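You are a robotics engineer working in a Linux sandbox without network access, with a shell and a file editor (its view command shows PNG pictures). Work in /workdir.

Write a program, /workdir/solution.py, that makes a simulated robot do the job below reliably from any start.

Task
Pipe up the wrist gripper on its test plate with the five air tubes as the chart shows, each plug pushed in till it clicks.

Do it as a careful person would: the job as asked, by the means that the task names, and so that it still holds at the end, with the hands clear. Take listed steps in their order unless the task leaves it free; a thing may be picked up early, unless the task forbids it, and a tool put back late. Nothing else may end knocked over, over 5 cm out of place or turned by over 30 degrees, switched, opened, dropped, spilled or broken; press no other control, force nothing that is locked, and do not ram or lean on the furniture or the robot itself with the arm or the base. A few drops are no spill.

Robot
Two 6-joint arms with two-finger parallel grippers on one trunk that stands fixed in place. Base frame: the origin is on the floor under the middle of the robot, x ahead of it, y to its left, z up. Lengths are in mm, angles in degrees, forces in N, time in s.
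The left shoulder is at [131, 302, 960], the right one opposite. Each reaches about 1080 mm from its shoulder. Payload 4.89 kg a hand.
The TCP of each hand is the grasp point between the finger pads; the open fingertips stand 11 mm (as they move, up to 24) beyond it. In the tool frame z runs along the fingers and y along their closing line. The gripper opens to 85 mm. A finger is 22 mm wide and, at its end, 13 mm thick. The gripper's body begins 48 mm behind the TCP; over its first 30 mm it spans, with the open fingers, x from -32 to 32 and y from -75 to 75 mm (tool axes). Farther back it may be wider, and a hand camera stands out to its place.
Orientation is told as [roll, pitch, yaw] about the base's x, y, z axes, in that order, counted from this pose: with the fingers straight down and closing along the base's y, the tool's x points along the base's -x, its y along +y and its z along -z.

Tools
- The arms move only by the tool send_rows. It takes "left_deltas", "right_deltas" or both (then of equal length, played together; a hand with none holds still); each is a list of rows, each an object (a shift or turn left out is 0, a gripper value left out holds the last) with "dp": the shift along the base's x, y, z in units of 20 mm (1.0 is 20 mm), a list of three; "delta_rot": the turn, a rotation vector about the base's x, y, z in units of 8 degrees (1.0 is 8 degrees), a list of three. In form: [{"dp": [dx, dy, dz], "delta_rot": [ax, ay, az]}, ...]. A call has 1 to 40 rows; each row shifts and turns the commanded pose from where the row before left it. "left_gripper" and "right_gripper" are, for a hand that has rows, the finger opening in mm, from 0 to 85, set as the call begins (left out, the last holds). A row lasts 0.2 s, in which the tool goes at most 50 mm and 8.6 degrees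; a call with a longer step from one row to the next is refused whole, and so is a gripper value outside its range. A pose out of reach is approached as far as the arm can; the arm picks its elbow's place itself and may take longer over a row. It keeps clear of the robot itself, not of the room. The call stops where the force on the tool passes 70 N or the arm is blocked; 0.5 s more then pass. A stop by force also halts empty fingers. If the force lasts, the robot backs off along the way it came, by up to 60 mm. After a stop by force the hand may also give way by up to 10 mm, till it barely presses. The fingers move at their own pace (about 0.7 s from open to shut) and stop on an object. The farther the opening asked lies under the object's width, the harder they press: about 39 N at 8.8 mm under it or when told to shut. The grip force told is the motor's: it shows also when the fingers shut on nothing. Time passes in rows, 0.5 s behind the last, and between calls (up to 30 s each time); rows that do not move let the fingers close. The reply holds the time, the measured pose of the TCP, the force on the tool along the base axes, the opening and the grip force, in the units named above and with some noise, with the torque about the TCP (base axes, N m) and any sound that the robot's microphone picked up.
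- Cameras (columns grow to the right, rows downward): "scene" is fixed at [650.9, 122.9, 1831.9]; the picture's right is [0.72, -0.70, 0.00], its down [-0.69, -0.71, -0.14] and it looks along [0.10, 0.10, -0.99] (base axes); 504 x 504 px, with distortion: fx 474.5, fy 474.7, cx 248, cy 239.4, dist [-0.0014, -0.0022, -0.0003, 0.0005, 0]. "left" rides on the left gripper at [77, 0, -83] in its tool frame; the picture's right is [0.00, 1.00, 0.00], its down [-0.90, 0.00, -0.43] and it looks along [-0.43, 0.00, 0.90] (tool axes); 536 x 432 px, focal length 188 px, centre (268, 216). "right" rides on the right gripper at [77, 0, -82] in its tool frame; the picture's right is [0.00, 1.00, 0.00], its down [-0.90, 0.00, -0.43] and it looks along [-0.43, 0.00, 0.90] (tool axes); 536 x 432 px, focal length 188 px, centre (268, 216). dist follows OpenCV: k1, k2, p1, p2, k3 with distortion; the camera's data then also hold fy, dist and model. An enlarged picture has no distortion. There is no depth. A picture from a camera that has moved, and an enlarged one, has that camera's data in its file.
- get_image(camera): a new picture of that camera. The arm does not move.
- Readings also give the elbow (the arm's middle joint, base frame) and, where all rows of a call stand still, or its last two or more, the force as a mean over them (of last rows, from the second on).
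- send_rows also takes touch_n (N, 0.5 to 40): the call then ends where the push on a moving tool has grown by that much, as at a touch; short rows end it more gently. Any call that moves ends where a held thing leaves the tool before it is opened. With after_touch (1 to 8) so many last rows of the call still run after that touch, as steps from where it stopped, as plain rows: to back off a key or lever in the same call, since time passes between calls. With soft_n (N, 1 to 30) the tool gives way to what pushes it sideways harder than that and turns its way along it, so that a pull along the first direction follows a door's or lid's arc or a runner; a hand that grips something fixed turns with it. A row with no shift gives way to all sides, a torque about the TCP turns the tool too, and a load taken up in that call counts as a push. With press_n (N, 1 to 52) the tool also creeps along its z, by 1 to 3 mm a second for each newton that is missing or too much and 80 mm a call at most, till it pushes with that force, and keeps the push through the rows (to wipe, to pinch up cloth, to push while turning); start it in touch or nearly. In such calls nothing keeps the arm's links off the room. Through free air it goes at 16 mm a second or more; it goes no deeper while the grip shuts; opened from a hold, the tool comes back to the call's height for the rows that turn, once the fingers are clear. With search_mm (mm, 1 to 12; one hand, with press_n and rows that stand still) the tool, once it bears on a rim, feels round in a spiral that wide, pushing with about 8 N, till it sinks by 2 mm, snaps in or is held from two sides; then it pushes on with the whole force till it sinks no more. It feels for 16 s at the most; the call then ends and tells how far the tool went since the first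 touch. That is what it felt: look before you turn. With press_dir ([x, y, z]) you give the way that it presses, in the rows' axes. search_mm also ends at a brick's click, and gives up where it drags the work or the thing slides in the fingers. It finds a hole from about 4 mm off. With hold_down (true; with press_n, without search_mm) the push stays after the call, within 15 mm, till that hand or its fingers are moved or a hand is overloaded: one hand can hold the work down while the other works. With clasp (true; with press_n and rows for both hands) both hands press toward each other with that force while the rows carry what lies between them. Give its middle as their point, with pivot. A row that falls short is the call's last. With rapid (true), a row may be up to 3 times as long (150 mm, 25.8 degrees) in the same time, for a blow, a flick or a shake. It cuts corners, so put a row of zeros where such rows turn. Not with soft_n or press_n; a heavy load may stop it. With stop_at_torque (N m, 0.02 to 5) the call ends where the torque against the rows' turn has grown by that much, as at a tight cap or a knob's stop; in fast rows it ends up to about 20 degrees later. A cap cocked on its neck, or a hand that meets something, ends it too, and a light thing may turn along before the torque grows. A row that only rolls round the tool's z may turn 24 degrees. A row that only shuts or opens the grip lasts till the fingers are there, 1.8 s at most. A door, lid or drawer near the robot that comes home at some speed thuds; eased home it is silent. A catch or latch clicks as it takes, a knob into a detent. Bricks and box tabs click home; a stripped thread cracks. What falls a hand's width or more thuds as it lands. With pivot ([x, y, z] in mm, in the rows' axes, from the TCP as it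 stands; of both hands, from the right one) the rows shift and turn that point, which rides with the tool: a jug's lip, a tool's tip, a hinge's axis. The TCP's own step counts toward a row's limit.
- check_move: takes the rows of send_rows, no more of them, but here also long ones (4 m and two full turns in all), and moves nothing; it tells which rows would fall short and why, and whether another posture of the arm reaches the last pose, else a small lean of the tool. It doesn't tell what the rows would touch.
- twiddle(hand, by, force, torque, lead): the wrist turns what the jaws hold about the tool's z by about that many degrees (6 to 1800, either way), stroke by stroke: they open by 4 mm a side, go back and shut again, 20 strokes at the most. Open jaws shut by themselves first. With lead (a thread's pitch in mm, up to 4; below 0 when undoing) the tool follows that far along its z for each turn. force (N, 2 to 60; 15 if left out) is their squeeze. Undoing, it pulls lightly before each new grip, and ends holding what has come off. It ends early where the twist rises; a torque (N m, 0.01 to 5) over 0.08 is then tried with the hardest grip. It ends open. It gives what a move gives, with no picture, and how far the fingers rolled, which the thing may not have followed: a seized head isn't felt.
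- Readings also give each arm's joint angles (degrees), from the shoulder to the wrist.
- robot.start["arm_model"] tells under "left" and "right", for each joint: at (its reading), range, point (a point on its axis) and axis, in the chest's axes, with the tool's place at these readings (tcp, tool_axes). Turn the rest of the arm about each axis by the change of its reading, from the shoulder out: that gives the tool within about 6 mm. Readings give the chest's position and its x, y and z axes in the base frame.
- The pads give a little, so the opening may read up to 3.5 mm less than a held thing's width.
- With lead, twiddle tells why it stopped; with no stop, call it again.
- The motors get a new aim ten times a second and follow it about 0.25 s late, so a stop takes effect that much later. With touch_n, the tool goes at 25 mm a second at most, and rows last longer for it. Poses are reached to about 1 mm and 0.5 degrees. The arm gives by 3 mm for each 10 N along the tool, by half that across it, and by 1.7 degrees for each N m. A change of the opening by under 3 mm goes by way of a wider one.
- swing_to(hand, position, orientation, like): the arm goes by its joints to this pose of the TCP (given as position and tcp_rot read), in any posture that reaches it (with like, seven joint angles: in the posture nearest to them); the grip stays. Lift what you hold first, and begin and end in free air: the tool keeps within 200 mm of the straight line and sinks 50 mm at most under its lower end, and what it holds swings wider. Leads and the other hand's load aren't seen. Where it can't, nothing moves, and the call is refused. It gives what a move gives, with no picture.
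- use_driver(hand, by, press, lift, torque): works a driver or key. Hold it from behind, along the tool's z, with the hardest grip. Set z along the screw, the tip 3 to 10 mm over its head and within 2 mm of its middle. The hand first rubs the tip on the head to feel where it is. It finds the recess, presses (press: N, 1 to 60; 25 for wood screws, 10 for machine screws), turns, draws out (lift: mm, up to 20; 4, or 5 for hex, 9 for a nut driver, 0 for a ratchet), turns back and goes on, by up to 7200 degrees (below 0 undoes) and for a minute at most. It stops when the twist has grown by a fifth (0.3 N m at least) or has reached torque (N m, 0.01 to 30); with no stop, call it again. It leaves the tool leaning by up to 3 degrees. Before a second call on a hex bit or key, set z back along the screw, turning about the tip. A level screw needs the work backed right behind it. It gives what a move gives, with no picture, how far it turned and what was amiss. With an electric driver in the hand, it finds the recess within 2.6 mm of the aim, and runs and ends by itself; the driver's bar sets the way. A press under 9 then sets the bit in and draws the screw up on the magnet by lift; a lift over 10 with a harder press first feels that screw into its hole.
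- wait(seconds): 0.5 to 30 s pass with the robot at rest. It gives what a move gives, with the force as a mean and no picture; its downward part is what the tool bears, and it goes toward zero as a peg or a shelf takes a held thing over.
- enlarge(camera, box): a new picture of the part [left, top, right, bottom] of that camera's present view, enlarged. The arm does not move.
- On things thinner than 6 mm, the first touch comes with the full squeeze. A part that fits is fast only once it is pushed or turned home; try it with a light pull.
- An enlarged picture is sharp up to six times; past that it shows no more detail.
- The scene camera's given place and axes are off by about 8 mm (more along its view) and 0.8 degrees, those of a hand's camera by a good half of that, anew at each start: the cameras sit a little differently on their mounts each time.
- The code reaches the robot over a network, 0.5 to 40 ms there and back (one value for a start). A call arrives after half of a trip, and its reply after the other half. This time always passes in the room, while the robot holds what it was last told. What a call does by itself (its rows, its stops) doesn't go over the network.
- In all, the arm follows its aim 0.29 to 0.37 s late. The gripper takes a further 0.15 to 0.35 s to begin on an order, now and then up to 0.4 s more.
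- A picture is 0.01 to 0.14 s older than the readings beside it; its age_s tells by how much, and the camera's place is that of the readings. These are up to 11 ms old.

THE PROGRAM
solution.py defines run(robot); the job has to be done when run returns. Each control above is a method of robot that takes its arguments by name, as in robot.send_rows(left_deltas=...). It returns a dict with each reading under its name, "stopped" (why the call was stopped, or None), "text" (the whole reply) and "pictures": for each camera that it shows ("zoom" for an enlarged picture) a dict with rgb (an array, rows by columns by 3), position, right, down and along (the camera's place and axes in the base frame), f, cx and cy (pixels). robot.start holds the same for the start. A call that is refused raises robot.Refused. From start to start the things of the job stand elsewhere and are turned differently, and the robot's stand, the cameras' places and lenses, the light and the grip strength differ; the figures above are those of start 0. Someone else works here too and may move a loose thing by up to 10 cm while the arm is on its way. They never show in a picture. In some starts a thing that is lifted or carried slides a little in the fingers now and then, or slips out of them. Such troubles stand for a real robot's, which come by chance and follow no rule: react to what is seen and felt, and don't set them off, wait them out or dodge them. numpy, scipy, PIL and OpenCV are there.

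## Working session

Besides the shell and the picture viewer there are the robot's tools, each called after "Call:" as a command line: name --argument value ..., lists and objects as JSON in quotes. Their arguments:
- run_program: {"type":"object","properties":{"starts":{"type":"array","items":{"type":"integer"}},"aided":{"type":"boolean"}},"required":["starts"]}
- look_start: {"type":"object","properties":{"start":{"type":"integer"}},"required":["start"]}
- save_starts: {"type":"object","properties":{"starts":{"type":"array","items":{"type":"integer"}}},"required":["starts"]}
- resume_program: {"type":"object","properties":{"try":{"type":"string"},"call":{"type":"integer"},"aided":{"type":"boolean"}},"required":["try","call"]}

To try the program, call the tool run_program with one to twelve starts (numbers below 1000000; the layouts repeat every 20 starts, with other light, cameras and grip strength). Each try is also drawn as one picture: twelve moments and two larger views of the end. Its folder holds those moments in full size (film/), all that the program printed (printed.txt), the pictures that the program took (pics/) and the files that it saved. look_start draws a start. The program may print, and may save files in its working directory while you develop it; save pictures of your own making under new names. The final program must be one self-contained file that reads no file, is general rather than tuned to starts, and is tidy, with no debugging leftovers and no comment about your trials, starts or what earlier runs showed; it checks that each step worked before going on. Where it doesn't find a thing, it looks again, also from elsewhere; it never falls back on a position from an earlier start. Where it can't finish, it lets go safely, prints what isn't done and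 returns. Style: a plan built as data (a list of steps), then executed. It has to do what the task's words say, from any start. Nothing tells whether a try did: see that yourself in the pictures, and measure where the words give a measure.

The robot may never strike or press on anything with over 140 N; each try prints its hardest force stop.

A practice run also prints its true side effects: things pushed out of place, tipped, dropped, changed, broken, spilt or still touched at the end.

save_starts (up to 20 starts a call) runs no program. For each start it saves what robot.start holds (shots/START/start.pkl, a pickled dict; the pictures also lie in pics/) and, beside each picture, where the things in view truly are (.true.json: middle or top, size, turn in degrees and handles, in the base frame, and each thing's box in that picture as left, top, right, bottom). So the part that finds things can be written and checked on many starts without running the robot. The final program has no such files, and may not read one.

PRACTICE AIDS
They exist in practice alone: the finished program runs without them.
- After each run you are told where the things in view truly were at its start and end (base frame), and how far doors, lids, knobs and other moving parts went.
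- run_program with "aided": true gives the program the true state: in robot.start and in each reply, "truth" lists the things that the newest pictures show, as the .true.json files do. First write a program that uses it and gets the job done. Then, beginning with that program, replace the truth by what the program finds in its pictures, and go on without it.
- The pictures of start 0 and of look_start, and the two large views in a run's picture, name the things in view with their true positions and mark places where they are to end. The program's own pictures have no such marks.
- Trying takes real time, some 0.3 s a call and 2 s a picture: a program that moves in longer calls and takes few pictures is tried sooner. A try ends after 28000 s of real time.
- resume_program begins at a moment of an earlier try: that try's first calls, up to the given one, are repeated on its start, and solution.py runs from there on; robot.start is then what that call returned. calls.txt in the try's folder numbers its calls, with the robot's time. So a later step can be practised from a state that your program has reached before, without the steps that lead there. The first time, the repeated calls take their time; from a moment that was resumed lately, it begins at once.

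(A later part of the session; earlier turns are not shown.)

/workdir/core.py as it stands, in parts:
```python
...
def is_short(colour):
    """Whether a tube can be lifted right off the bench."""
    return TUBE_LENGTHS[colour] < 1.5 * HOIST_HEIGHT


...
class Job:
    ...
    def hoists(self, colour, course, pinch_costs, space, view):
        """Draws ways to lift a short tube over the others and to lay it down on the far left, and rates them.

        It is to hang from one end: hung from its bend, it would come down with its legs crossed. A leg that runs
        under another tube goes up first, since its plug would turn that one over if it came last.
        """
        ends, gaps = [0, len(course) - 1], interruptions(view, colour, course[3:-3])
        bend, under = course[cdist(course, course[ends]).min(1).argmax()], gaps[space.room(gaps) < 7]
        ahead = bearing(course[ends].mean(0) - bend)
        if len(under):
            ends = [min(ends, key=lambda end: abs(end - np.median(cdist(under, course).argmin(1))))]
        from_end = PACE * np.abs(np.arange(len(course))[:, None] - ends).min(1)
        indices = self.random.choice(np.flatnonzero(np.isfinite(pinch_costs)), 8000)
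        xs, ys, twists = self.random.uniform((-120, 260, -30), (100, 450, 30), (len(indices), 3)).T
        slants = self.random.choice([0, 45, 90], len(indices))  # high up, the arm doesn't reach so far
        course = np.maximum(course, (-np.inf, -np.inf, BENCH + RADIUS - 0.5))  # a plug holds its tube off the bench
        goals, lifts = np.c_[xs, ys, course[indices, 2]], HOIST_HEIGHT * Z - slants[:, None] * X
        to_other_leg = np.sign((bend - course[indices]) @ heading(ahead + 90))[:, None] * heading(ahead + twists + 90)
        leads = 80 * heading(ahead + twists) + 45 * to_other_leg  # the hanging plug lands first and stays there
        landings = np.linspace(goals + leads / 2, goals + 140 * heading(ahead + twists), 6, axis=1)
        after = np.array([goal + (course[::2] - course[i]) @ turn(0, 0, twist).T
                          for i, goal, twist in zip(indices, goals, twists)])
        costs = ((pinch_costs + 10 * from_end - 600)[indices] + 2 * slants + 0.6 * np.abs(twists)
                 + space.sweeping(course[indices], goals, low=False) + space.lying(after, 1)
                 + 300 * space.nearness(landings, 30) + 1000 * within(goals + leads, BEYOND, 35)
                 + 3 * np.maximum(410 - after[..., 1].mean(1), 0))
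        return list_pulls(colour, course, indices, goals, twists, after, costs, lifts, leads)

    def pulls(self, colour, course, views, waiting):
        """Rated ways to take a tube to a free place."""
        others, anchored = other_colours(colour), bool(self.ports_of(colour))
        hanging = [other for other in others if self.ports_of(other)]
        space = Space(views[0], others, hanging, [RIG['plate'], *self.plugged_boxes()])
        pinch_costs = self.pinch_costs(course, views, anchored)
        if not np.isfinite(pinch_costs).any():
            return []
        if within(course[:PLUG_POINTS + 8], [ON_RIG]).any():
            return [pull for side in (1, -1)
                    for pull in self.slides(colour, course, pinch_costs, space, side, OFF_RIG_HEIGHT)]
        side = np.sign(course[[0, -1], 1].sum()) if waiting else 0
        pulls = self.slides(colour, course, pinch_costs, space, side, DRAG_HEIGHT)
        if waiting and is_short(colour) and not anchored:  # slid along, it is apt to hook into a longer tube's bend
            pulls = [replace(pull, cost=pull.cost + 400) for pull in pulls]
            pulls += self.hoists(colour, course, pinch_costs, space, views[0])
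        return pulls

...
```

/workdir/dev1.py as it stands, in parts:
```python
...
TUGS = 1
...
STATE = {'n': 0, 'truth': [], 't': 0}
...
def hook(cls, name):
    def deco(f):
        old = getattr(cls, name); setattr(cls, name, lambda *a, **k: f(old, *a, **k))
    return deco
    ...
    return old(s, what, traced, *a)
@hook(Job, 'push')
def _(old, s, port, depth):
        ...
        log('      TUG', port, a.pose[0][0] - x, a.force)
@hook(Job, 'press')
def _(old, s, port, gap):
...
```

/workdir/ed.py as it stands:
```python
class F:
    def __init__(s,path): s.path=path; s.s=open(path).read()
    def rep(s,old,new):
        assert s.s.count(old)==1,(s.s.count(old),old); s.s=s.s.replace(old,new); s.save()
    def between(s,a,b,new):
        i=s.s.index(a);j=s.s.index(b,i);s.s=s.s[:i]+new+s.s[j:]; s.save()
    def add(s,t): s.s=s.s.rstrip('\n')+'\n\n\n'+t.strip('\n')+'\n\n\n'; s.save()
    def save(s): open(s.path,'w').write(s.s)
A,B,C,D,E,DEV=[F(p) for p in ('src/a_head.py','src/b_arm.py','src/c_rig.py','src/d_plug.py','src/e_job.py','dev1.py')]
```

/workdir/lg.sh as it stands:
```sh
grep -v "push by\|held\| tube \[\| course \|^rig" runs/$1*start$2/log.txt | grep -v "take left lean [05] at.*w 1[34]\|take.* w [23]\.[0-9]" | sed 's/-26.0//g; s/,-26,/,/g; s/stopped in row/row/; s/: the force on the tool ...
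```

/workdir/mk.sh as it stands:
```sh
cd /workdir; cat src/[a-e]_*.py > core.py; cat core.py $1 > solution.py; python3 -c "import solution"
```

Call:
run_program --starts '[228,233,235,239,248,253,255,268,273,275,259,226]' --aided true

```text
start 228: the program ran to its end; ended at 766 s after 450 calls; force stops 0; side effects: none; picture: runs/044_start228/film.png
truly, at the start (base frame, mm): blue air tube middle [924.0, 448.0, 744.0]; blue tube plug middle [1007.0, 469.0, 747.0], turned -78.0 degrees; blue tube plug middle [1015.0, 431.0, 747.0], turned -78.0 degrees; red air tube middle [803.0, 480.0, 743.0]; red tube plug middle [927.0, 504.0, 747.0], turned -88.0 degrees; red tube plug middle [928.0, 466.0, 747.0], turned -88.0 degrees; yellow air tube middle [783.0, 354.0, 743.0]; yellow tube plug middle [899.0, 401.0, 747.0], turned -76.0 degrees; yellow tube plug middle [908.0, 365.0, 747.0], turned -76.0 degrees; green air tube middle [864.0, 11.0, 743.0]; green tube plug middle [996.0, 17.0, 747.0], turned -104.0 degrees; green tube plug middle [987.0, -19.0, 747.0], turned -104.0 degrees; black air tube middle [805.0, -163.0, 743.0]; black tube plug middle [922.0, -95.0, 747.0], turned -68.0 degrees; black tube plug middle [937.0, -130.0, 747.0], turned -68.0 degrees; white element middle [725.0, -265.0, 776.0], turned -90.0 degrees
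truly, at the end (base frame, mm): blue air tube middle [813.0, 249.0, 821.0]; blue tube plug middle [892.0, 228.0, 840.0], turned -91.0 degrees; blue tube plug middle [892.0, 286.0, 840.0], turned -90.0 degrees; red air tube middle [754.0, 208.0, 777.0]; red tube plug middle [892.0, 190.0, 840.0], turned -90.0 degrees; red tube plug middle [808.0, 134.0, 773.0], turned -90.0 degrees; yellow air tube middle [755.0, 167.0, 775.0]; yellow tube plug middle [892.0, 152.0, 840.0], turned -90.0 degrees; yellow tube plug middle [808.0, 92.0, 773.0], turned -90.0 degrees; green air tube middle [748.0, 124.0, 777.0]; green tube plug middle [808.0, 226.0, 773.0], turned -90.0 degrees; green tube plug middle [892.0, 114.0, 840.0], turned -90.0 degrees; black air tube middle [739.0, 143.0, 775.0]; black tube plug middle [808.0, 268.0, 773.0], turned -90.0 degrees; black tube plug middle [892.0, 76.0, 840.0], turned -90.0 degrees; star knob middle [745.0, -380.0, 887.0], turned -90.0 degrees
clicked 10 heard 10 real 1086 cpu 77

start 233: the program ran to its end; ended at 761 s after 452 calls; force stops 0; side effects: none; picture: runs/044_start233/film.png
truly, at the start (base frame, mm): blue air tube middle [705.0, 525.0, 745.0]; blue tube plug middle [788.0, 558.0, 747.0], turned -80.0 degrees; blue tube plug middle [798.0, 519.0, 747.0], turned -83.0 degrees; red air tube middle [796.0, 512.0, 743.0]; red tube plug middle [916.0, 476.0, 747.0], turned -116.0 degrees; red tube plug middle [900.0, 441.0, 747.0], turned -116.0 degrees; yellow air tube middle [635.0, 281.0, 742.0]; yellow tube plug middle [757.0, 313.0, 747.0], turned -84.0 degrees; yellow tube plug middle [761.0, 275.0, 747.0], turned -84.0 degrees; green air tube middle [872.0, -36.0, 743.0]; green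 tube plug middle [999.0, -9.0, 747.0], turned -90.0 degrees; green tube plug middle [1002.0, -47.0, 747.0], turned -86.0 degrees; black air tube middle [803.0, -46.0, 744.0]; black tube plug middle [936.0, -73.0, 747.0], turned -109.0 degrees; black tube plug middle [923.0, -108.0, 747.0], turned -104.0 degrees; knurled collet nut middle [680.0, 704.0, 753.0], turned 180.0 degrees
truly, at the end (base frame, mm): blue air tube middle [812.0, 251.0, 823.0]; blue tube plug middle [892.0, 228.0, 840.0], turned -91.0 degrees; blue tube plug middle [892.0, 286.0, 840.0], turned -90.0 degrees; red air tube middle [752.0, 205.0, 777.0]; red tube plug middle [892.0, 190.0, 840.0], turned -90.0 degrees; red tube plug middle [808.0, 134.0, 773.0], turned -90.0 degrees; yellow air tube middle [754.0, 167.0, 775.0]; yellow tube plug middle [892.0, 152.0, 840.0], turned -90.0 degrees; yellow tube plug middle [808.0, 92.0, 773.0], turned -90.0 degrees; green air tube middle [744.0, 130.0, 776.0]; green tube plug middle [808.0, 226.0, 773.0], turned -90.0 degrees; green tube plug middle [892.0, 114.0, 840.0], turned -90.0 degrees; black air tube middle [738.0, 143.0, 776.0]; black tube plug middle [808.0, 268.0, 773.0], turned -90.0 degrees; black tube plug middle [892.0, 76.0, 840.0], turned -90.0 degrees; star knob middle [745.0, -380.0, 887.0], turned -90.0 degrees
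clicked 10 heard 10 real 1063 cpu 69

start 235: the program ran to its end; ended at 736 s after 446 calls; force stops 0; side effects: none; picture: runs/044_start235/film.png
truly, at the start (base frame, mm): blue air tube middle [844.0, 547.0, 743.0]; blue tube plug middle [935.0, 545.0, 747.0], turned -103.0 degrees; blue tube plug middle [926.0, 508.0, 747.0], turned -103.0 degrees; red air tube middle [891.0, 489.0, 743.0]; red tube plug middle [999.0, 426.0, 747.0], turned -129.0 degrees; red tube plug middle [976.0, 396.0, 747.0], turned -130.0 degrees; yellow air tube middle [690.0, 425.0, 743.0]; yellow tube plug middle [808.0, 382.0, 747.0], turned -118.0 degrees; yellow tube plug middle [790.0, 349.0, 747.0], turned -118.0 degrees; green air tube middle [740.0, -31.0, 743.0]; green tube plug middle [864.0, -1.0, 747.0], turned -94.0 degrees; green tube plug middle [873.0, -39.0, 747.0], turned -83.0 degrees; black air tube middle [682.0, -49.0, 744.0]; black tube plug middle [820.0, -88.0, 747.0], turned -114.0 degrees; black tube plug middle [784.0, -129.0, 747.0], turned -110.0 degrees; star knob middle [745.0, -380.0, 887.0], turned -90.0 degrees
truly, at the end (base frame, mm): blue air tube middle [811.0, 257.0, 824.0]; blue tube plug middle [892.0, 228.0, 840.0], turned -90.0 degrees; blue tube plug middle [892.0, 286.0, 840.0], turned -90.0 degrees; red air tube middle [755.0, 210.0, 777.0]; red tube plug middle [892.0, 190.0, 840.0], turned -90.0 degrees; red tube plug middle [808.0, 134.0, 773.0], turned -90.0 degrees; yellow air tube middle [754.0, 168.0, 776.0]; yellow tube plug middle [892.0, 152.0, 840.0], turned -90.0 degrees; yellow tube plug middle [808.0, 92.0, 773.0], turned -90.0 degrees; green air tube middle [744.0, 130.0, 776.0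]; green tube plug middle [808.0, 226.0, 773.0], turned -90.0 degrees; green tube plug middle [892.0, 114.0, 840.0], turned -90.0 degrees; black air tube middle [738.0, 143.0, 776.0]; black tube plug middle [808.0, 268.0, 773.0], turned -90.0 degrees; black tube plug middle [892.0, 76.0, 840.0], turned -90.0 degrees; star knob middle [745.0, -380.0, 887.0], turned -90.0 degrees
clicked 10 heard 10 real 1071 cpu 65

start 239: the program ran to its end; ended at 730 s after 440 calls; force stops 0; side effects: none; picture: runs/044_start239/film.png
truly, at the start (base frame, mm): blue air tube middle [731.0, 569.0, 743.0]; blue tube plug middle [813.0, 531.0, 747.0], turned -127.0 degrees; blue tube plug middle [790.0, 500.0, 747.0], turned -127.0 degrees; red air tube middle [871.0, 476.0, 743.0]; red tube plug middle [998.0, 494.0, 747.0], turned -100.0 degrees; red tube plug middle [992.0, 456.0, 747.0], turned -100.0 degrees; yellow air tube middle [817.0, 346.0, 743.0]; yellow tube plug middle [917.0, 416.0, 747.0], turned -54.0 degrees; yellow tube plug middle [939.0, 385.0, 747.0], turned -54.0 degrees; green air tube middle [680.0, 57.0, 743.0]; green tube plug middle [797.0, -2.0, 747.0], turned -125.0 degrees; green tube plug middle [775.0, -33.0, 747.0], turned -125.0 degrees; black air tube middle [723.0, -57.0, 743.0]; black tube plug middle [846.0, -114.0, 747.0], turned -123.0 degrees; black tube plug middle [826.0, -146.0, 747.0], turned -123.0 degrees; white element middle [725.0, -265.0, 776.0], turned -90.0 degrees
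truly, at the end (base frame, mm): blue air tube middle [812.0, 252.0, 825.0]; blue tube plug middle [892.0, 228.0, 840.0], turned -90.0 degrees; blue tube plug middle [892.0, 286.0, 840.0], turned -90.0 degrees; red air tube middle [749.0, 198.0, 777.0]; red tube plug middle [892.0, 190.0, 840.0], turned -90.0 degrees; red tube plug middle [808.0, 134.0, 773.0], turned -90.0 degrees; yellow air tube middle [763.0, 177.0, 775.0]; yellow tube plug middle [892.0, 152.0, 840.0], turned -90.0 degrees; yellow tube plug middle [808.0, 92.0, 773.0], turned -90.0 degrees; green air tube middle [744.0, 130.0, 776.0]; green tube plug middle [808.0, 226.0, 773.0], turned -90.0 degrees; green tube plug middle [892.0, 114.0, 840.0], turned -90.0 degrees; black air tube middle [739.0, 143.0, 776.0]; black tube plug middle [808.0, 268.0, 773.0], turned -90.0 degrees; black tube plug middle [892.0, 76.0, 840.0], turned -90.0 degrees; star knob middle [745.0, -380.0, 887.0], turned -90.0 degrees
[231s n13] Taking the yellow tube: the hand does not get at the plug.
[403s n27] The green tube to C: the plug has slid too far in the fingers.
clicked 10 heard 10 real 1024 cpu 63

start 248: the program ran to its end; ended at 782 s after 472 calls; force stops 0; side effects: none; picture: runs/044_start248/film.png
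truly, at the start (base frame, mm): blue air tube middle [924.0, 448.0, 744.0]; blue tube plug middle [1007.0, 469.0, 747.0], turned -78.0 degrees; blue tube plug middle [1015.0, 431.0, 747.0], turned -78.0 degrees; red air tube middle [803.0, 480.0, 743.0]; red tube plug middle [927.0, 504.0, 747.0], turned -88.0 degrees; red tube plug middle [928.0, 466.0, 747.0], turned -88.0 degrees; yellow air tube middle [783.0, 354.0, 743.0]; yellow tube plug middle [899.0, 401.0, 747.0], turned -76.0 degrees; yellow tube plug middle [908.0, 365.0, 747.0], turned -76.0 degrees; green air tube middle [864.0, 11.0, 743.0]; green tube plug middle [996.0, 17.0, 747.0], turned -104.0 degrees; green tube plug middle [987.0, -19.0, 747.0], turned -104.0 degrees; black air tube middle [805.0, -163.0, 743.0]; black tube plug middle [922.0, -95.0, 747.0], turned -68.0 degrees; black tube plug middle [937.0, -130.0, 747.0], turned -68.0 degrees; white element middle [725.0, -265.0, 776.0], turned -90.0 degrees
truly, at the end (base frame, mm): blue air tube middle [816.0, 244.0, 818.0]; blue tube plug middle [892.0, 228.0, 840.0], turned -90.0 degrees; blue tube plug middle [892.0, 286.0, 840.0], turned -90.0 degrees; red air tube middle [755.0, 208.0, 777.0]; red tube plug middle [892.0, 190.0, 840.0], turned -90.0 degrees; red tube plug middle [808.0, 134.0, 773.0], turned -90.0 degrees; yellow air tube middle [754.0, 167.0, 775.0]; yellow tube plug middle [892.0, 152.0, 840.0], turned -90.0 degrees; yellow tube plug middle [808.0, 92.0, 773.0], turned -90.0 degrees; green air tube middle [748.0, 124.0, 777.0]; green tube plug middle [808.0, 226.0, 773.0], turned -90.0 degrees; green tube plug middle [892.0, 114.0, 840.0], turned -90.0 degrees; black air tube middle [739.0, 143.0, 775.0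]; black tube plug middle [808.0, 268.0, 773.0], turned -90.0 degrees; black tube plug middle [892.0, 76.0, 840.0], turned -90.0 degrees; star knob middle [745.0, -380.0, 887.0], turned -90.0 degrees
clicked 10 heard 10 real 1116 cpu 86

start 253: the program ran to its end; ended at 851 s after 498 calls; force stops 0; side effects: none; picture: runs/044_start253/film.png
truly, at the start (base frame, mm): blue air tube middle [705.0, 525.0, 745.0]; blue tube plug middle [788.0, 558.0, 747.0], turned -80.0 degrees; blue tube plug middle [798.0, 519.0, 747.0], turned -83.0 degrees; red air tube middle [796.0, 512.0, 743.0]; red tube plug middle [916.0, 476.0, 747.0], turned -116.0 degrees; red tube plug middle [900.0, 441.0, 747.0], turned -116.0 degrees; yellow air tube middle [635.0, 281.0, 742.0]; yellow tube plug middle [757.0, 313.0, 747.0], turned -84.0 degrees; yellow tube plug middle [761.0, 275.0, 747.0], turned -84.0 degrees; green air tube middle [872.0, -36.0, 743.0]; green tube plug middle [999.0, -9.0, 747.0], turned -90.0 degrees; green tube plug middle [1002.0, -47.0, 747.0], turned -86.0 degrees; black air tube middle [803.0, -46.0, 744.0]; black tube plug middle [936.0, -73.0, 747.0], turned -109.0 degrees; black tube plug middle [923.0, -108.0, 747.0], turned -104.0 degrees; white element middle [725.0, -265.0, 776.0], turned -90.0 degrees
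truly, at the end (base frame, mm): blue air tube middle [811.0, 254.0, 822.0]; blue tube plug middle [892.0, 228.0, 840.0], turned -92.0 degrees; blue tube plug middle [892.0, 286.0, 840.0], turned -90.0 degrees; red air tube middle [762.0, 217.0, 777.0]; red tube plug middle [892.0, 190.0, 840.0], turned -90.0 degrees; red tube plug middle [808.0, 134.0, 773.0], turned -91.0 degrees; yellow air tube middle [753.0, 169.0, 774.0]; yellow tube plug middle [892.0, 152.0, 840.0], turned -90.0 degrees; yellow tube plug middle [808.0, 92.0, 773.0], turned -90.0 degrees; green air tube middle [744.0, 131.0, 776.0]; green tube plug middle [808.0, 226.0, 773.0], turned -90.0 degrees; green tube plug middle [892.0, 114.0, 840.0], turned -90.0 degrees; black air tube middle [738.0, 143.0, 775.0]; black tube plug middle [808.0, 268.0, 773.0], turned -90.0 degrees; black tube plug middle [892.0, 76.0, 840.0], turned -90.0 degrees; star knob middle [745.0, -380.0, 887.0], turned -90.0 degrees
clicked 10 heard 10 real 1220 cpu 82

start 255: the program ran to its end; ended at 908 s after 524 calls; force stops 0; side effects: none; picture: runs/044_start255/film.png
truly, at the start (base frame, mm): blue air tube middle [844.0, 547.0, 743.0]; blue tube plug middle [935.0, 545.0, 747.0], turned -103.0 degrees; blue tube plug middle [927.0, 508.0, 747.0], turned -103.0 degrees; red air tube middle [891.0, 489.0, 743.0]; red tube plug middle [1000.0, 425.0, 747.0], turned -129.0 degrees; red tube plug middle [976.0, 396.0, 747.0], turned -130.0 degrees; yellow air tube middle [690.0, 424.0, 743.0]; yellow tube plug middle [809.0, 382.0, 747.0], turned -118.0 degrees; yellow tube plug middle [790.0, 348.0, 747.0], turned -118.0 degrees; green air tube middle [740.0, -31.0, 743.0];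 green tube plug middle [864.0, -2.0, 747.0], turned -94.0 degrees; green tube plug middle [873.0, -39.0, 747.0], turned -83.0 degrees; black air tube middle [682.0, -50.0, 744.0]; black tube plug middle [820.0, -88.0, 747.0], turned -114.0 degrees; black tube plug middle [784.0, -129.0, 747.0], turned -110.0 degrees; white element middle [725.0, -265.0, 776.0], turned -90.0 degrees
truly, at the end (base frame, mm): blue air tube middle [811.0, 253.0, 825.0]; blue tube plug middle [892.0, 228.0, 840.0], turned -90.0 degrees; blue tube plug middle [892.0, 286.0, 840.0], turned -90.0 degrees; red air tube middle [750.0, 200.0, 779.0]; red tube plug middle [808.0, 134.0, 773.0], turned 90.0 degrees; red tube plug middle [892.0, 190.0, 840.0], turned 90.0 degrees; yellow air tube middle [755.0, 168.0, 775.0]; yellow tube plug middle [892.0, 152.0, 840.0], turned -90.0 degrees; yellow tube plug middle [808.0, 92.0, 773.0], turned -90.0 degrees; green air tube middle [744.0, 130.0, 776.0]; green tube plug middle [808.0, 226.0, 773.0], turned -90.0 degrees; green tube plug middle [892.0, 114.0, 840.0], turned -90.0 degrees; black air tube middle [739.0, 143.0, 776.0]; black tube plug middle [808.0, 268.0, 773.0], turned -90.0 degrees; black tube plug middle [892.0, 76.0, 840.0], turned -90.0 degrees; star knob middle [745.0, -380.0, 887.0], turned -90.0 degrees
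clicked 10 heard 10 real 1316 cpu 83

start 268: the program ran to its end; ended at 770 s after 447 calls; force stops 0; side effects: none; picture: runs/044_start268/film.png
truly, at the start (base frame, mm): blue air tube middle [924.0, 449.0, 744.0]; blue tube plug middle [1007.0, 469.0, 747.0], turned -78.0 degrees; blue tube plug middle [1015.0, 432.0, 747.0], turned -78.0 degrees; red air tube middle [803.0, 481.0, 743.0]; red tube plug middle [926.0, 504.0, 747.0], turned -88.0 degrees; red tube plug middle [928.0, 466.0, 747.0], turned -88.0 degrees; yellow air tube middle [783.0, 355.0, 743.0]; yellow tube plug middle [899.0, 402.0, 747.0], turned -76.0 degrees; yellow tube plug middle [908.0, 365.0, 747.0], turned -76.0 degrees; green air tube middle [864.0, 12.0, 743.0]; green tube plug middle [996.0, 18.0, 747.0], turned -104.0 degrees; green tube plug middle [987.0, -19.0, 747.0], turned -104.0 degrees; black air tube middle [805.0, -163.0, 743.0]; black tube plug middle [922.0, -95.0, 747.0], turned -68.0 degrees; black tube plug middle [937.0, -130.0, 747.0], turned -68.0 degrees; knurled collet nut middle [680.0, 704.0, 753.0], turned 180.0 degrees
truly, at the end (base frame, mm): blue air tube middle [813.0, 251.0, 820.0]; blue tube plug middle [892.0, 228.0, 840.0], turned -91.0 degrees; blue tube plug middle [892.0, 286.0, 840.0], turned -90.0 degrees; red air tube middle [754.0, 209.0, 777.0]; red tube plug middle [892.0, 190.0, 840.0], turned -90.0 degrees; red tube plug middle [808.0, 134.0, 773.0], turned -90.0 degrees; yellow air tube middle [754.0, 167.0, 775.0]; yellow tube plug middle [892.0, 152.0, 840.0], turned -90.0 degrees; yellow tube plug middle [808.0, 92.0, 773.0], turned -90.0 degrees; green air tube middle [747.0, 125.0, 776.0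]; green tube plug middle [808.0, 226.0, 773.0], turned -90.0 degrees; green tube plug middle [892.0, 114.0, 840.0], turned -90.0 degrees; black air tube middle [739.0, 143.0, 776.0]; black tube plug middle [808.0, 268.0, 773.0], turned -90.0 degrees; black tube plug middle [892.0, 76.0, 840.0], turned -90.0 degrees; star knob middle [745.0, -380.0, 887.0], turned -90.0 degrees
clicked 10 heard 10 real 1082 cpu 76

start 273: the program ran to its end; ended at 798 s after 468 calls; force stops 0; side effects: none; picture: runs/044_start273/film.png
truly, at the start (base frame, mm): blue air tube middle [705.0, 525.0, 745.0]; blue tube plug middle [788.0, 558.0, 747.0], turned -80.0 degrees; blue tube plug middle [798.0, 519.0, 747.0], turned -83.0 degrees; red air tube middle [796.0, 512.0, 743.0]; red tube plug middle [916.0, 476.0, 747.0], turned -116.0 degrees; red tube plug middle [900.0, 441.0, 747.0], turned -116.0 degrees; yellow air tube middle [635.0, 281.0, 742.0]; yellow tube plug middle [757.0, 313.0, 747.0], turned -84.0 degrees; yellow tube plug middle [761.0, 275.0, 747.0], turned -84.0 degrees; green air tube middle [872.0, -36.0, 743.0]; green tube plug middle [999.0, -9.0, 747.0], turned -90.0 degrees; green tube plug middle [1002.0, -47.0, 747.0], turned -86.0 degrees; black air tube middle [803.0, -46.0, 744.0]; black tube plug middle [936.0, -73.0, 747.0], turned -109.0 degrees; black tube plug middle [923.0, -108.0, 747.0], turned -104.0 degrees; white element middle [725.0, -265.0, 776.0], turned -90.0 degrees
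truly, at the end (base frame, mm): blue air tube middle [811.0, 255.0, 823.0]; blue tube plug middle [892.0, 228.0, 840.0], turned -90.0 degrees; blue tube plug middle [892.0, 286.0, 840.0], turned -90.0 degrees; red air tube middle [748.0, 196.0, 776.0]; red tube plug middle [892.0, 190.0, 840.0], turned -90.0 degrees; red tube plug middle [808.0, 134.0, 773.0], turned -90.0 degrees; yellow air tube middle [754.0, 167.0, 775.0]; yellow tube plug middle [892.0, 152.0, 840.0], turned -90.0 degrees; yellow tube plug middle [808.0, 92.0, 773.0], turned -90.0 degrees; green air tube middle [744.0, 130.0, 776.0]; green tube plug middle [808.0, 226.0, 773.0], turned -90.0 degrees; green tube plug middle [892.0, 114.0, 840.0], turned -90.0 degrees; black air tube middle [739.0, 143.0, 775.0]; black tube plug middle [808.0, 268.0, 773.0], turned -90.0 degrees; black tube plug middle [892.0, 76.0, 840.0], turned -90.0 degrees; star knob middle [745.0, -380.0, 887.0], turned -90.0 degrees
[670s n46] The blue tube to AIR: the plug slipped out of the fingers.
clicked 10 heard 10 real 1142 cpu 67

start 275: the program ran to its end; ended at 921 s after 560 calls; force stops 0; side effects: none; picture: runs/044_start275/film.png
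truly, at the start (base frame, mm): blue air tube middle [844.0, 547.0, 743.0]; blue tube plug middle [935.0, 545.0, 747.0], turned -103.0 degrees; blue tube plug middle [927.0, 508.0, 747.0], turned -103.0 degrees; red air tube middle [891.0, 489.0, 743.0]; red tube plug middle [1000.0, 425.0, 747.0], turned -129.0 degrees; red tube plug middle [976.0, 396.0, 747.0], turned -130.0 degrees; yellow air tube middle [690.0, 424.0, 743.0]; yellow tube plug middle [809.0, 382.0, 747.0], turned -118.0 degrees; yellow tube plug middle [790.0, 348.0, 747.0], turned -118.0 degrees; green air tube middle [740.0, -31.0, 743.0]; green tube plug middle [864.0, -2.0, 747.0], turned -94.0 degrees; green tube plug middle [873.0, -39.0, 747.0], turned -83.0 degrees; black air tube middle [682.0, -50.0, 744.0]; black tube plug middle [820.0, -88.0, 747.0], turned -114.0 degrees; black tube plug middle [784.0, -129.0, 747.0], turned -110.0 degrees; knurled collet nut middle [680.0, 704.0, 753.0], turned 180.0 degrees
truly, at the end (base frame, mm): blue air tube middle [811.0, 254.0, 824.0]; blue tube plug middle [892.0, 228.0, 840.0], turned -90.0 degrees; blue tube plug middle [892.0, 286.0, 840.0], turned -90.0 degrees; red air tube middle [772.0, 219.0, 788.0]; red tube plug middle [892.0, 190.0, 840.0], turned 90.0 degrees; red tube plug middle [808.0, 134.0, 773.0], turned 90.0 degrees; yellow air tube middle [769.0, 182.0, 773.0]; yellow tube plug middle [892.0, 152.0, 840.0], turned -90.0 degrees; yellow tube plug middle [808.0, 92.0, 773.0], turned -91.0 degrees; green air tube middle [744.0, 131.0, 776.0]; green tube plug middle [808.0, 226.0, 773.0], turned -90.0 degrees; green tube plug middle [892.0, 114.0, 840.0], turned -90.0 degrees; black air tube middle [739.0, 142.0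, 776.0]; black tube plug middle [808.0, 268.0, 773.0], turned -90.0 degrees; black tube plug middle [892.0, 76.0, 840.0], turned -90.0 degrees; star knob middle [745.0, -380.0, 887.0], turned -90.0 degrees
[318s n26] Taking the red tube: the hand does not get at the plug.
clicked 10 heard 10 real 1356 cpu 94

start 259: the program ran to its end; ended at 703 s after 440 calls; force stops 0; side effects: none; picture: runs/044_start259/film.png
truly, at the start (base frame, mm): blue air tube middle [731.0, 569.0, 743.0]; blue tube plug middle [813.0, 531.0, 747.0], turned -127.0 degrees; blue tube plug middle [790.0, 500.0, 747.0], turned -127.0 degrees; red air tube middle [871.0, 476.0, 743.0]; red tube plug middle [998.0, 494.0, 747.0], turned -100.0 degrees; red tube plug middle [992.0, 456.0, 747.0], turned -100.0 degrees; yellow air tube middle [817.0, 346.0, 743.0]; yellow tube plug middle [917.0, 416.0, 747.0], turned -54.0 degrees; yellow tube plug middle [939.0, 385.0, 747.0], turned -54.0 degrees; green air tube middle [680.0, 57.0, 743.0]; green tube plug middle [797.0, -2.0, 747.0], turned -125.0 degrees; green tube plug middle [775.0, -33.0, 747.0], turned -125.0 degrees; black air tube middle [723.0, -57.0, 743.0]; black tube plug middle [846.0, -114.0, 747.0], turned -123.0 degrees; black tube plug middle [826.0, -146.0, 747.0], turned -123.0 degrees
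truly, at the end (base frame, mm): blue air tube middle [811.0, 254.0, 824.0]; blue tube plug middle [892.0, 228.0, 840.0], turned -90.0 degrees; blue tube plug middle [892.0, 286.0, 840.0], turned -90.0 degrees; red air tube middle [749.0, 198.0, 777.0]; red tube plug middle [892.0, 190.0, 840.0], turned -90.0 degrees; red tube plug middle [808.0, 134.0, 773.0], turned -90.0 degrees; yellow air tube middle [764.0, 179.0, 774.0]; yellow tube plug middle [892.0, 152.0, 840.0], turned -90.0 degrees; yellow tube plug middle [808.0, 92.0, 773.0], turned -90.0 degrees; green air tube middle [743.0, 131.0, 778.0]; green tube plug middle [808.0, 226.0, 773.0], turned -90.0 degrees; green tube plug middle [892.0, 114.0, 840.0], turned -90.0 degrees; black air tube middle [739.0, 144.0, 775.0]; black tube plug middle [808.0, 268.0, 773.0], turned -90.0 degrees; black tube plug middle [892.0, 76.0, 840.0], turned -90.0 degrees; star knob middle [745.0, -380.0, 887.0], turned -90.0 degrees
[216s n13] Taking the yellow tube: the hand does not get at the plug.
[280s n21] Taking the yellow tube: the fingers met something on the way down.
clicked 10 heard 10 real 1011 cpu 54

start 226: the program ran to its end; ended at 752 s after 457 calls; force stops 0; side effects: none; picture: runs/044_start226/film.png
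truly, at the start (base frame, mm): blue air tube middle [885.0, 565.0, 743.0]; blue tube plug middle [975.0, 577.0, 747.0], turned -95.0 degrees; blue tube plug middle [972.0, 539.0, 747.0], turned -95.0 degrees; red air tube middle [855.0, 511.0, 743.0]; red tube plug middle [977.0, 478.0, 747.0], turned -114.0 degrees; red tube plug middle [961.0, 443.0, 747.0], turned -114.0 degrees; yellow air tube middle [718.0, 415.0, 743.0]; yellow tube plug middle [841.0, 442.0, 747.0], turned -86.0 degrees; yellow tube plug middle [843.0, 404.0, 747.0], turned -86.0 degrees; green air tube middle [635.0, 178.0, 742.0]; green tube plug middle [762.0, 148.0, 747.0], turned -112.0 degrees; green tube plug middle [748.0, 112.0, 747.0], turned -112.0 degrees; black air tube middle [895.0, -92.0, 743.0]; black tube plug middle [1015.0, -29.0, 747.0], turned -70.0 degrees; black tube plug middle [1028.0, -64.0, 747.0], turned -70.0 degrees; star knob middle [745.0, -330.0, 887.0], turned -90.0 degrees
truly, at the end (base frame, mm): blue air tube middle [812.0, 303.0, 822.0]; blue tube plug middle [892.0, 278.0, 840.0], turned -90.0 degrees; blue tube plug middle [892.0, 336.0, 840.0], turned -90.0 degrees; red air tube middle [754.0, 258.0, 778.0]; red tube plug middle [892.0, 240.0, 840.0], turned -90.0 degrees; red tube plug middle [808.0, 184.0, 773.0], turned -90.0 degrees; yellow air tube middle [755.0, 218.0, 776.0]; yellow tube plug middle [892.0, 202.0, 840.0], turned -90.0 degrees; yellow tube plug middle [808.0, 142.0, 773.0], turned -90.0 degrees; green air tube middle [744.0, 181.0, 777.0]; green tube plug middle [808.0, 276.0, 773.0], turned -90.0 degrees; green tube plug middle [892.0, 164.0, 840.0], turned -90.0 degrees; black air tube middle [738.0, 193.0, 776.0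]; black tube plug middle [808.0, 318.0, 773.0], turned -90.0 degrees; black tube plug middle [892.0, 126.0, 840.0], turned -90.0 degrees; filter canister middle [745.0, -330.0, 827.0], turned -90.0 degrees
[331s n21] The green tube to LEFT GRIP: the plug has slid too far in the fingers.
clicked 10 heard 10 real 1068 cpu 59
```

```bash
cd /workdir; cp -r src src_v9; grep -h "TUG\|PRESS\|gaps\|pop" runs/044*/log.txt | cut -c1-150 | head -50; sh lg.sh 044 255 130 | sed -n 1,60p
```

```text
      TUG D -0.20024320663220863 [ 7.5 -0.4 -4.2]
   49 gaps {'LEFT OPEN': -0.0, 'LEFT GRIP': 0.8, 'RIGHT GRIP': -0.2, 'RIGHT OPEN': 0.1}
   50 gaps {'AIR': -0.9, 'P': -1.1, 'A': -0.1, 'B': 0.4, 'C': -0.0, 'D': None}
      TUG RIGHT GRIP -0.5000147515589823 [ 8.7  0.8 -0.7]
   49 gaps {'LEFT OPEN': 1.0, 'LEFT GRIP': 0.9, 'RIGHT GRIP': 0.1, 'RIGHT OPEN': -0.0}
   50 gaps {'AIR': -0.9, 'P': -0.8, 'A': 0.0, 'B': 0.4, 'C': -0.0, 'D': None}
      TUG P -0.3997647882947035 [ 7.3  0.6 -3.5]
   52 gaps {'LEFT OPEN': 0.2, 'LEFT GRIP': 0.0, 'RIGHT GRIP': 0.1, 'RIGHT OPEN': 0.3}
   53 gaps {'AIR': -0.8, 'P': -0.9, 'A': 0.1, 'B': 0.9, 'C': 0.5, 'D': None}
      TUG RIGHT GRIP -0.2998977913610865 [ 7.8 -2.9 -3.7]
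   50 gaps {'LEFT OPEN': 0.8, 'LEFT GRIP': 0.5, 'RIGHT GRIP': -0.2, 'RIGHT OPEN': -0.2}
   51 gaps {'AIR': -1.2, 'P': -1.3, 'A': 0.0, 'B': 0.4, 'C': -0.1, 'D': None}
      TUG RIGHT GRIP -0.2999998873977425 [ 8.9 -0.5 -4.3]
   47 gaps {'LEFT OPEN': -0.2, 'LEFT GRIP': -0.2, 'RIGHT GRIP': 0.1, 'RIGHT OPEN': 0.4}
   48 gaps {'AIR': -0.3, 'P': -1.2, 'A': 0.1, 'B': 0.7, 'C': 0.6, 'D': None}
      TUG LEFT OPEN -0.40028589906151524 [ 5.1 -2.5 -3.8]
   51 gaps {'LEFT OPEN': 0.4, 'LEFT GRIP': 0.3, 'RIGHT GRIP': -0.1, 'RIGHT OPEN': 0.1}
   52 gaps {'AIR': -0.9, 'P': -0.6, 'A': -0.2, 'B': 0.2, 'C': -0.1, 'D': -0.3}
      TUG RIGHT GRIP -0.3001259426683305 [ 9.9 -1.5 -3.9]
   61 gaps {'LEFT OPEN': None, 'LEFT GRIP': 0.2, 'RIGHT GRIP': 0.2, 'RIGHT OPEN': 0.3}
   62 gaps {'AIR': -1.1, 'P': -1.3, 'A': -0.1, 'B': 0.6, 'C': -0.1, 'D': None}
      TUG C -0.4996495077646017 [ 6.9 -1.1 -0.7]
   68 gaps {'LEFT OPEN': -0.1, 'LEFT GRIP': 0.2, 'RIGHT GRIP': 0.1, 'RIGHT OPEN': 0.3}
   69 gaps {'AIR': -0.5, 'P': -0.6, 'A': 0.3, 'B': 0.6, 'C': 0.2, 'D': -0.1}
      TUG B -0.4989741537023491 [ 8.2 -3.3 -4.4]
   50 gaps {'LEFT OPEN': 0.2, 'LEFT GRIP': 0.0, 'RIGHT GRIP': 0.3, 'RIGHT OPEN': 0.4}
   51 gaps {'AIR': -1.0, 'P': -1.2, 'A': -0.1, 'B': 0.4, 'C': -0.3, 'D': None}
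      TUG LEFT GRIP -0.6002517410133983 [ 7.1 -1.2 -3.6]
   51 gaps {'LEFT OPEN': 0.0, 'LEFT GRIP': 0.5, 'RIGHT GRIP': 0.4, 'RIGHT OPEN': 0.7}
   52 gaps {'AIR': -0.1, 'P': -0.1, 'A': 0.3, 'B': 0.7, 'C': 0.4, 'D': 0.1}
      TUG LEFT OPEN -0.5001902457548972 [ 7.  -1.8 -5.1]
   53 gaps {'LEFT OPEN': 0.2, 'LEFT GRIP': -0.2, 'RIGHT GRIP': 0.1, 'RIGHT OPEN': 0.4}
   54 gaps {'AIR': -1.2, 'P': -1.1, 'A': -0.3, 'B': 0.1, 'C': -0.1, 'D': -0.4}
      TUG RIGHT GRIP -0.39999970326831935 [ 5.5 -1.6 -3.3]
   72 gaps {'LEFT OPEN': 0.6, 'LEFT GRIP': 0.2, 'RIGHT GRIP': -0.0, 'RIGHT OPEN': -0.0}
   73 gaps {'AIR': -0.3, 'P': -0.6, 'A': 0.3, 'B': 0.6, 'C': 0.3, 'D': None}
wide 2
yellow RIGHT OPEN t 60.3 call 37
 1 over (3,196,y-30,s1.16) (-17,163,y-30,s1.16) | true (1,199,y-28) (-18,165,y-28)
 2 close (-18.2,164.9,) y-28 p0.0 | true (-18.5,164.7,) y-28 p0.0 crowd 0.000
red RIGHT GRIP t 103.4 call 65
 4 over (166,208,y-45,s1.05) (195,241,y-30,s1.04) | true (191,240,y-39) (167,211,y-40)
 covering ['blue']
 pull 5824 red left cost 32 [ 31.7 316.8 -27. ] -> [-132.6 293.2] twist 3 lift [ 0. 0. 15.] plug (40,236,y-12)
 8 over (16,209,y-30,s1.15) (72,276,y-15,s1.13) | true (68,276,y-19) (14,209,y-32)
 covering ['blue']
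 pull 6837 red left cost 63 [-35.5 241.5 -31. ] -> [ 1.2 201.2] twist 49 lift [ 0. 0. 15.] plug (65,207,y7)
 12 over (73,278,y-15,s1.11) (57,194,y-15,s1.09) | true (71,277,y-19) (53,194,y-19)
 covering ['blue']
 pull 4924 blue left cost 164 [-47.2 311.2 -25. ] -> [-111.2 391. ] twist -25 lift [ 0. 0. 285.] plug (-24,410,-25,y-20)
 take left lean 0 at [-47.3 312.2 -8.9] err [-0.1 -0.6 0.1] w 4.1 slack 7.5
 16 over (-26,308,y-45,s1.10) (1,350,y-30,s1.09) | true (-10,357,y155) (-39,321,-23,y128)
 covering ['blue']
 pull 6430 red left cost 152 [-57.9 343.1 -29. ] -> [-144.9 187.2] twist -15 lift [ 0. 0. 15.] plug (-127,136,y-78)
 20 over (-135,144,y-75,s1.13) (-12,352,y30,s1.06) | true (-29,342,y-156) (-138,157,-25,y102)
 covering ['blue']
 pull 3963 red left cost 99 [-68.1 324.2 -27. ] -> [ 51.8 245.3] twist 21 lift [ 0. 0. 15.] plug (117,282,y27)
 24 over (-139,130,y-135,s1.11) (103,264,y15,s1.10) | true (86,260,y-160) (-126,142,y46)
 25 close (100.5,264.9,-25.4) y20 p-1.5 | true (101.2,265.0,) y20 p0.0 crowd 0.043
yellow B t 352.2 call 186
 27 over (-11,133,y45,s1.08) | true (-14,134,y53)
 28 over (-14,138,y60,s1.07) | true (-14,134,y53)
 LANE ['blue', 'red']
 pull 4537 blue left cost 114 [-11.9 278.8 -26.5] -> [ -8. 415.8] twist -23 lift [ 0. 0. 285.] plug (45,399,y-18)
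 32 over (-13,130,y45,s1.08) | true (-14,134,y53)
 33 over (-14,138,y60,s1.06) | true (-14,134,y53)
 LANE ['red']
 pull 878 red left cost 388 [-136.5 52.4 -25. ] -> [-179.1 255.8] twist 17 lift [ 0. 0. 15.] plug (-110,241,y47)
 36 over (-13,130,y45,s1.14) | true (-14,134,y51)
 37 over (-11,133,y45,s1.04) | true (-14,134,y51)
 pull 879 yellow left cost 29 [-52.9 87.1 -29. ] -> [-63.9 170.5] twist -12 lift [ 0. 0. 15.] plug (-21,220,y63)
 40 over (-31,202,y60,s1.16) | true (-30,201,y59)
 41 close (-30.5,201.0,) y59 p0.0 | true (-30.3,201.3,) y59 p0.0 crowd 0.001
green LEFT GRIP t 531.9 call 280
 43 over (58,-182,y0,s1.11) (66,-221,y0,s1.01) | true (56,-182,y-4) (65,-218,y7)
 covering ['black']
 pull 1048 green left cost 68 [ -81.8 -182. -31. ] -> [-164.3 -69.7] twist -42 lift [ 0. 0. 15.] plug (-40,-160,y-45)
 47 over (-59,-183,y-30,s1.12) (-45,-141,y-30,s1.12) | true (-46,-140,y-28) (-58,-183,y-30)
 48 close (-46.0,-140.0,) y-28 p0.0 | true (-46.0,-140.3,) y-28 p0.0 crowd 0.000
green C t 611.5 call 327
 50 over (-44,-193,y-45,s1.05) | true (-46,-194,y-50)
 51 close (-45.8,-193.4,) y-50 p0.0 | true (-46.0,-193.6,) y-50 p0.0 crowd 0.000
 TUG C -0.4996495077646017 [ 6.9 -1.1 -0.7]
black LEFT OPEN t 665.6 call 364
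 53 over (6,-268,y-30,s1.07) (-20,-311,y-15,s0.98) | true (4,-266,y-28) (-24,-313,y-22)
 54 close (3.5,-266.1,) y-28 p0.0 | true (3.8,-266.3,) y-28 p0.0 crowd 0.000
black D t 707.6 call 391
 56 over (-68,-211,y-60,s1.07) | true (-70,-207,y-60)
 57 close (-69.9,-207.0,) y-59 p0.0 | true (-70.2,-207.4,) y-60 p0.0 crowd 0.000
red A t 749.3 call 419
 59 over (-170,272,y90,s1.08) | true (-170,254,y-95)
 60 close (-168.3,269.5,) y85 p0.0 | true (-168.6,269.7,) y85 p0.0 crowd 0.000
blue AIR t 796.5 call 449
 62 over (33,400,y-15,s1.15) (36,359,y0,s1.14) | true (31,399,y-19) (35,357,y-5)
 63 close (34.5,357.0,) y-5 p0.0 | true (34.8,356.7,) y-5 p0.0 crowd 0.000
blue P t 847.8 call 482
```

```bash
cd /workdir; for s in 228 248 233 253 273 235 275 239 259 226; do echo == $s; grep -h "pull \|covering\|LANE\|!!\|^[a-z]* [A-Z]" runs/044_start$s/log.txt | sed 's/lift.*\] plug/plug/; s/  */ /g' | cut -c1-110 | awk '/^[a-z]+ [A-Z]/{h=$1" "$2" "$3; next} {if(h!=""){print h; h=""}; print}' ; done
```

```text
== 228
yellow RIGHT OPEN
 pull 803 yellow left cost 159 [-64.5 144. -31. ] -> [-180.3 199.5] twist -46 plug (-1,156,-26,y-9)
red RIGHT GRIP
 covering ['blue']
 pull 4708 red left cost 91 [-51.9 277.7 -29. ] -> [-164.9 229.9] twist -29 plug (21,230,-26,y5)
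 covering ['blue']
 pull 4391 blue left cost 114 [ 74. 263.5 -26.5] -> [-108.4 408.1] twist -27 plug (-52,406,-26,y-2)
green LEFT GRIP
 pull 283 green left cost 30 [ 4. -190.9 -31. ] -> [-179.5 -282.4] twist -8 plug (21,-189,-26,y10)
black LEFT OPEN
 pull 419 black left cost 21 [ -58. -339.2 -31. ] -> [-181.9 -287.5] twist 2 plug (19,-273,-26,y-4)
== 248
yellow RIGHT OPEN
 pull 806 yellow left cost 157 [-66.2 143.6 -31. ] -> [-182. 199.1] twist -46 plug (-3,154,-26,y-11)
red RIGHT GRIP
 covering ['blue']
 pull 4636 red left cost 106 [-51.4 278.5 -31. ] -> [-164.4 230.6] twist -29 plug (22,230,-26,y5)
 covering ['blue']
 pull 4446 blue left cost 101 [ 74. 268.1 -26.5] -> [-108.4 408.1] twist -27 plug (-54,406,-26,y-1)
green LEFT GRIP
 pull 257 green left cost 60 [ 3.9 -191.6 -31. ] -> [-179.6 -283. ] twist -8 plug (26,-190,-26,y10)
black LEFT OPEN
 pull 419 black right cost 24 [ -11.7 -318.4 -29. ] -> [-171.6 -206.6] twist -11 plug (-7,-201,-26,y6)
== 233
red RIGHT GRIP
 covering ['blue']
 pull 4958 red left cost 47 [-21.1 309.5 -31. ] -> [-177.5 199.5] twist 35 plug (-39,224,-26,y14)
yellow B t
 LANE ['blue']
 pull 2381 blue left cost 302 [-190.8 182. -26.5] -> [-44.8 377.3] twist -23 plug (-5,417,-26,y44)
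green LEFT GRIP
 covering ['black']
 pull 693 black left cost 132 [ -90.1 -218.4 -31. ] -> [-118.8 -321.9] twist -29 plug (106,-297,-26,y26)
 pull 279 green right cost 73 [ 36. -241.4 -31. ] -> [-167.6 -195.2] twist -28 plug (39,-201,-26,y-14)
black LEFT OPEN
 pull 551 black left cost 22 [ -75. -278.9 -31. ] -> [-182.6 -256. ] twist -4 plug (19,-259,-26,y-1)
== 253
red RIGHT GRIP
 LANE ['yellow']
 pull 876 yellow left cost 338 [-97.7 92.9 -29. ] -> [-126.6 267.7] twist -2 plug (-68,282,-26,y51)
 covering ['blue']
 pull 5571 red left cost 53 [ 31.3 329.6 -31. ] -> [132.1 385.6] twist -30 plug (96,239,-26,y-56)
 covering ['blue']
 pull 3589 red left cost 96 [ 49.8 286.1 -29. ] -> [ 22.7 232.4] twist 31 plug (94,193,-26,y-30)
 covering ['blue']
 pull 6403 red left cost 186 [ 65.8 217. -29. ] -> [-79.6 112.3] twist -45 plug (-73,66,-26,y-90)
 covering ['blue']
 pull 4791 blue left cost 221 [-25.2 271.6 -26.5] -> [-47. 356.4] twist -7 plug (41,420,-26,y-7)
green LEFT GRIP
 covering ['black']
 pull 666 black left cost 181 [ -98.3 -214.3 -31. ] -> [-167.1 -319.3] twist -47 plug (85,-260,-26,y13)
 pull 265 green left cost 53 [ 6. -245.2 -31. ] -> [-179.5 -207.2] twist -25 plug (43,-204,-26,y-9)
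red A t
 pull 841 red left cost 18 [-59.2 130.3 -31. ] -> [-159. 209.5] twist -2 plug (-6,231,-26,y13)
== 273
red RIGHT GRIP
 covering ['blue']
 pull 5041 red left cost 42 [-21.7 308. -29. ] -> [-178.1 198.1] twist 35 plug (-41,220,-26,y11)
yellow B t
 LANE ['blue']
 pull 3406 blue left cost 669 [-112.3 111.3 -25. ] -> [-82.1 368.6] twist -22 plug (-43,408,-25,y45)
green LEFT GRIP
 covering ['black']
 pull 705 black left cost 161 [ -90.1 -219. -31. ] -> [-118.8 -322.5] twist -29 plug (106,-298,-26,y26)
 pull 282 green right cost 93 [ 36.1 -242.3 -31. ] -> [-167.5 -196.1] twist -28 plug (38,-202,-26,y-14)
black LEFT OPEN
 pull 574 black left cost 23 [ -46.5 -272.8 -31. ] -> [-163. -143.3] twist -10 plug (4,-196,-26,y-19)
blue AIR t
!! The blue tube to AIR: the plug slipped out of the fingers.
== 235
red RIGHT GRIP
 covering ['blue']
 pull 5907 blue left cost 129 [ 76.2 335.5 -26.5] -> [-105.1 401.3] twist 18 plug (-54,407,-21,y6)
green LEFT GRIP
 covering ['black']
 pull 1043 green left cost 133 [ -50. -178.2 -31. ] -> [ -27.2 -139.2] twist -38 plug (73,-201,-26,y-36)
 covering ['black']
 pull 1543 black left cost 96 [-126.5 -261.9 -31. ] -> [-181.3 -326.3] twist 39 plug (-8,-261,-26,y-7)
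 pull 827 green left cost 131 [-108.4 -146.1 -31. ] -> [-125.8 -190.1] twist -29 plug (73,-190,-26,y1)
 pull 785 green left cost 167 [ -72.4 -216. -31. ] -> [-163.7 -144.6] twist -42 plug (7,-206,-26,y-32)
== 275
red RIGHT GRIP
 covering ['blue']
 pull 5807 red left cost 33 [ 35.1 317. -31. ] -> [-129.2 293.3] twist 3 plug (40,234,-26,y-16)
 covering ['blue']
 pull 6754 red left cost 67 [-29.7 242.7 -31. ] -> [ 7. 202.5] twist 49 plug (71,209,-26,y6)
 covering ['blue']
 pull 4878 blue left cost 163 [-41.9 312.8 -26.5] -> [-111.2 391. ] twist -25 plug (-29,412,-26,y-20)
 covering ['blue']
 pull 6120 red left cost 145 [-49. 349.7 -29. ] -> [ 51.3 392.9] twist -14 plug (85,350,-26,y-48)
 covering ['blue']
 pull 5384 red left cost 104 [ 52.7 396.7 -31. ] -> [-15.5 283.8] twist 0 plug (20,241,-26,y-55)
!! Taking the red tube: the hand does not get at the plug.
yellow B t
 covering ['red']
 pull 1647 yellow left cost 128 [-67.5 126.8 -27. ] -> [117.2 204.9] twist 6 plug (86,218,-26,y43)
 pull 377 yellow left cost 74 [122.6 203.2 -7. ] -> [ 30.6 277.5] twist 33 plug (39,342,-26,y86)
green LEFT GRIP
 covering ['black']
 pull 1090 green left cost 147 [ -53.1 -178.9 -31. ] -> [ -43.5 -135.1] twist -41 plug (57,-202,-26,y-39)
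 pull 859 green left cost 246 [ -23.3 -193.5 -31. ] -> [-108.3 -130.6] twist -25 plug (-10,-173,-26,y-43)
 pull 878 green left cost 229 [-110.1 -63.5 -31. ] -> [-179.4 -80.7] twist 22 plug (-38,-134,-26,y-14)
== 239
red RIGHT GRIP
 covering ['blue']
 pull 6375 blue left cost 3 [-33.3 372.9 -26.5] -> [-61.7 416.6] twist 27 plug (-7,407,-26,y-10)
yellow B t
!! Taking the yellow tube: the hand does not get at the plug.
 pull 846 yellow left cost 66 [-70.7 137.2 -31. ] -> [ 0.8 160.9] twist 14 plug (25,228,-26,y70)
green C t
!! The green tube to C: the plug has slid too far in the fingers.
== 259
red RIGHT GRIP
 covering ['blue']
 pull 7401 blue left cost -10 [-56.8 342.3 -25. ] -> [-50. 398.2] twist 24 plug (1,385,-13,y-14)
yellow B t
!! Taking the yellow tube: the hand does not get at the plug.
 pull 862 yellow left cost 35 [-65.3 147.1 -27. ] -> [ 6.8 220.5] twist 7 plug (24,267,-26,y70)
 pull 885 yellow left cost 49 [-34.6 125.2 -31. ] -> [-14.7 229.7] twist 5 plug (21,289,-26,y75)
!! Taking the yellow tube: the fingers met something on the way down.
 pull 874 yellow left cost 84 [-61.2 106.8 -29. ] -> [-39.6 211.8] twist 3 plug (31,286,-26,y67)
== 226
 LANE ['green']
 pull 890 green left cost 344 [-113.2 -99.9 -31. ] -> [-148. -283.9] twist 43 plug (-116,-127,-26,y43)
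 LANE ['green']
 pull 640 green left cost 220 [-134.6 -282.5 -31. ] -> [-178.6 -309.2] twist 39 plug (-125,-291,-26,y20)
yellow RIGHT OPEN
 pull 868 yellow left cost 34 [-82.2 207.1 -31. ] -> [-154.6 302.8] twist -36 plug (-32,187,-26,y-19)
green LEFT GRIP
!! The green tube to LEFT GRIP: the plug has slid too far in the fingers.
black LEFT OPEN
 pull 174 black right cost 34 [ 20.2 -320.9 -29. ] -> [-184.1 -307.7] twist 15 plug (28,-262,-26,y4)
```

```bash
cd /workdir; cat > p19.py <<'EOF'
from ed import *
E.rep("""        if waiting and is_short(colour) and not anchored:  # slid along, it is apt to hook into a longer tube's bend
            pulls = [replace(pull, cost=pull.cost + 400) for pull in pulls]
""", """        if waiting and is_short(colour) and not anchored:
""")
E.rep("(pinch_costs + 10 * from_end - 600)[indices]", "(pinch_costs + 10 * from_end - 1200)[indices]")
E.rep("""        It is to hang from one end: hung from its bend, it would come down with its legs crossed. A leg that runs
        under another tube goes up first, since its plug would turn that one over if it came last.
""", """        They rank before slides, in which it is apt to hook into a longer tube's bend. It is to hang from one end:
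        hung from its bend, it would come down with its legs crossed. A leg that runs under another tube goes up
        first, since its plug would turn that one over if it came last.
""")
DEV.between("@hook(Job, 'push')", "@hook(Job, 'press')", """@hook(Job, 'inspect')
def _(old, s):
    r = old(s)
    if TUGS and 'tugged' not in STATE:
        STATE['tugged'] = 1; r[str(STATE['rng'].choice(sorted(s.clicked)))] = 1.9
    return r
""")
EOF
python3 p19.py; sh mk.sh dev1.py; rm -f log.txt; awk 'length>120' core.py
```

```text
(no output)
```

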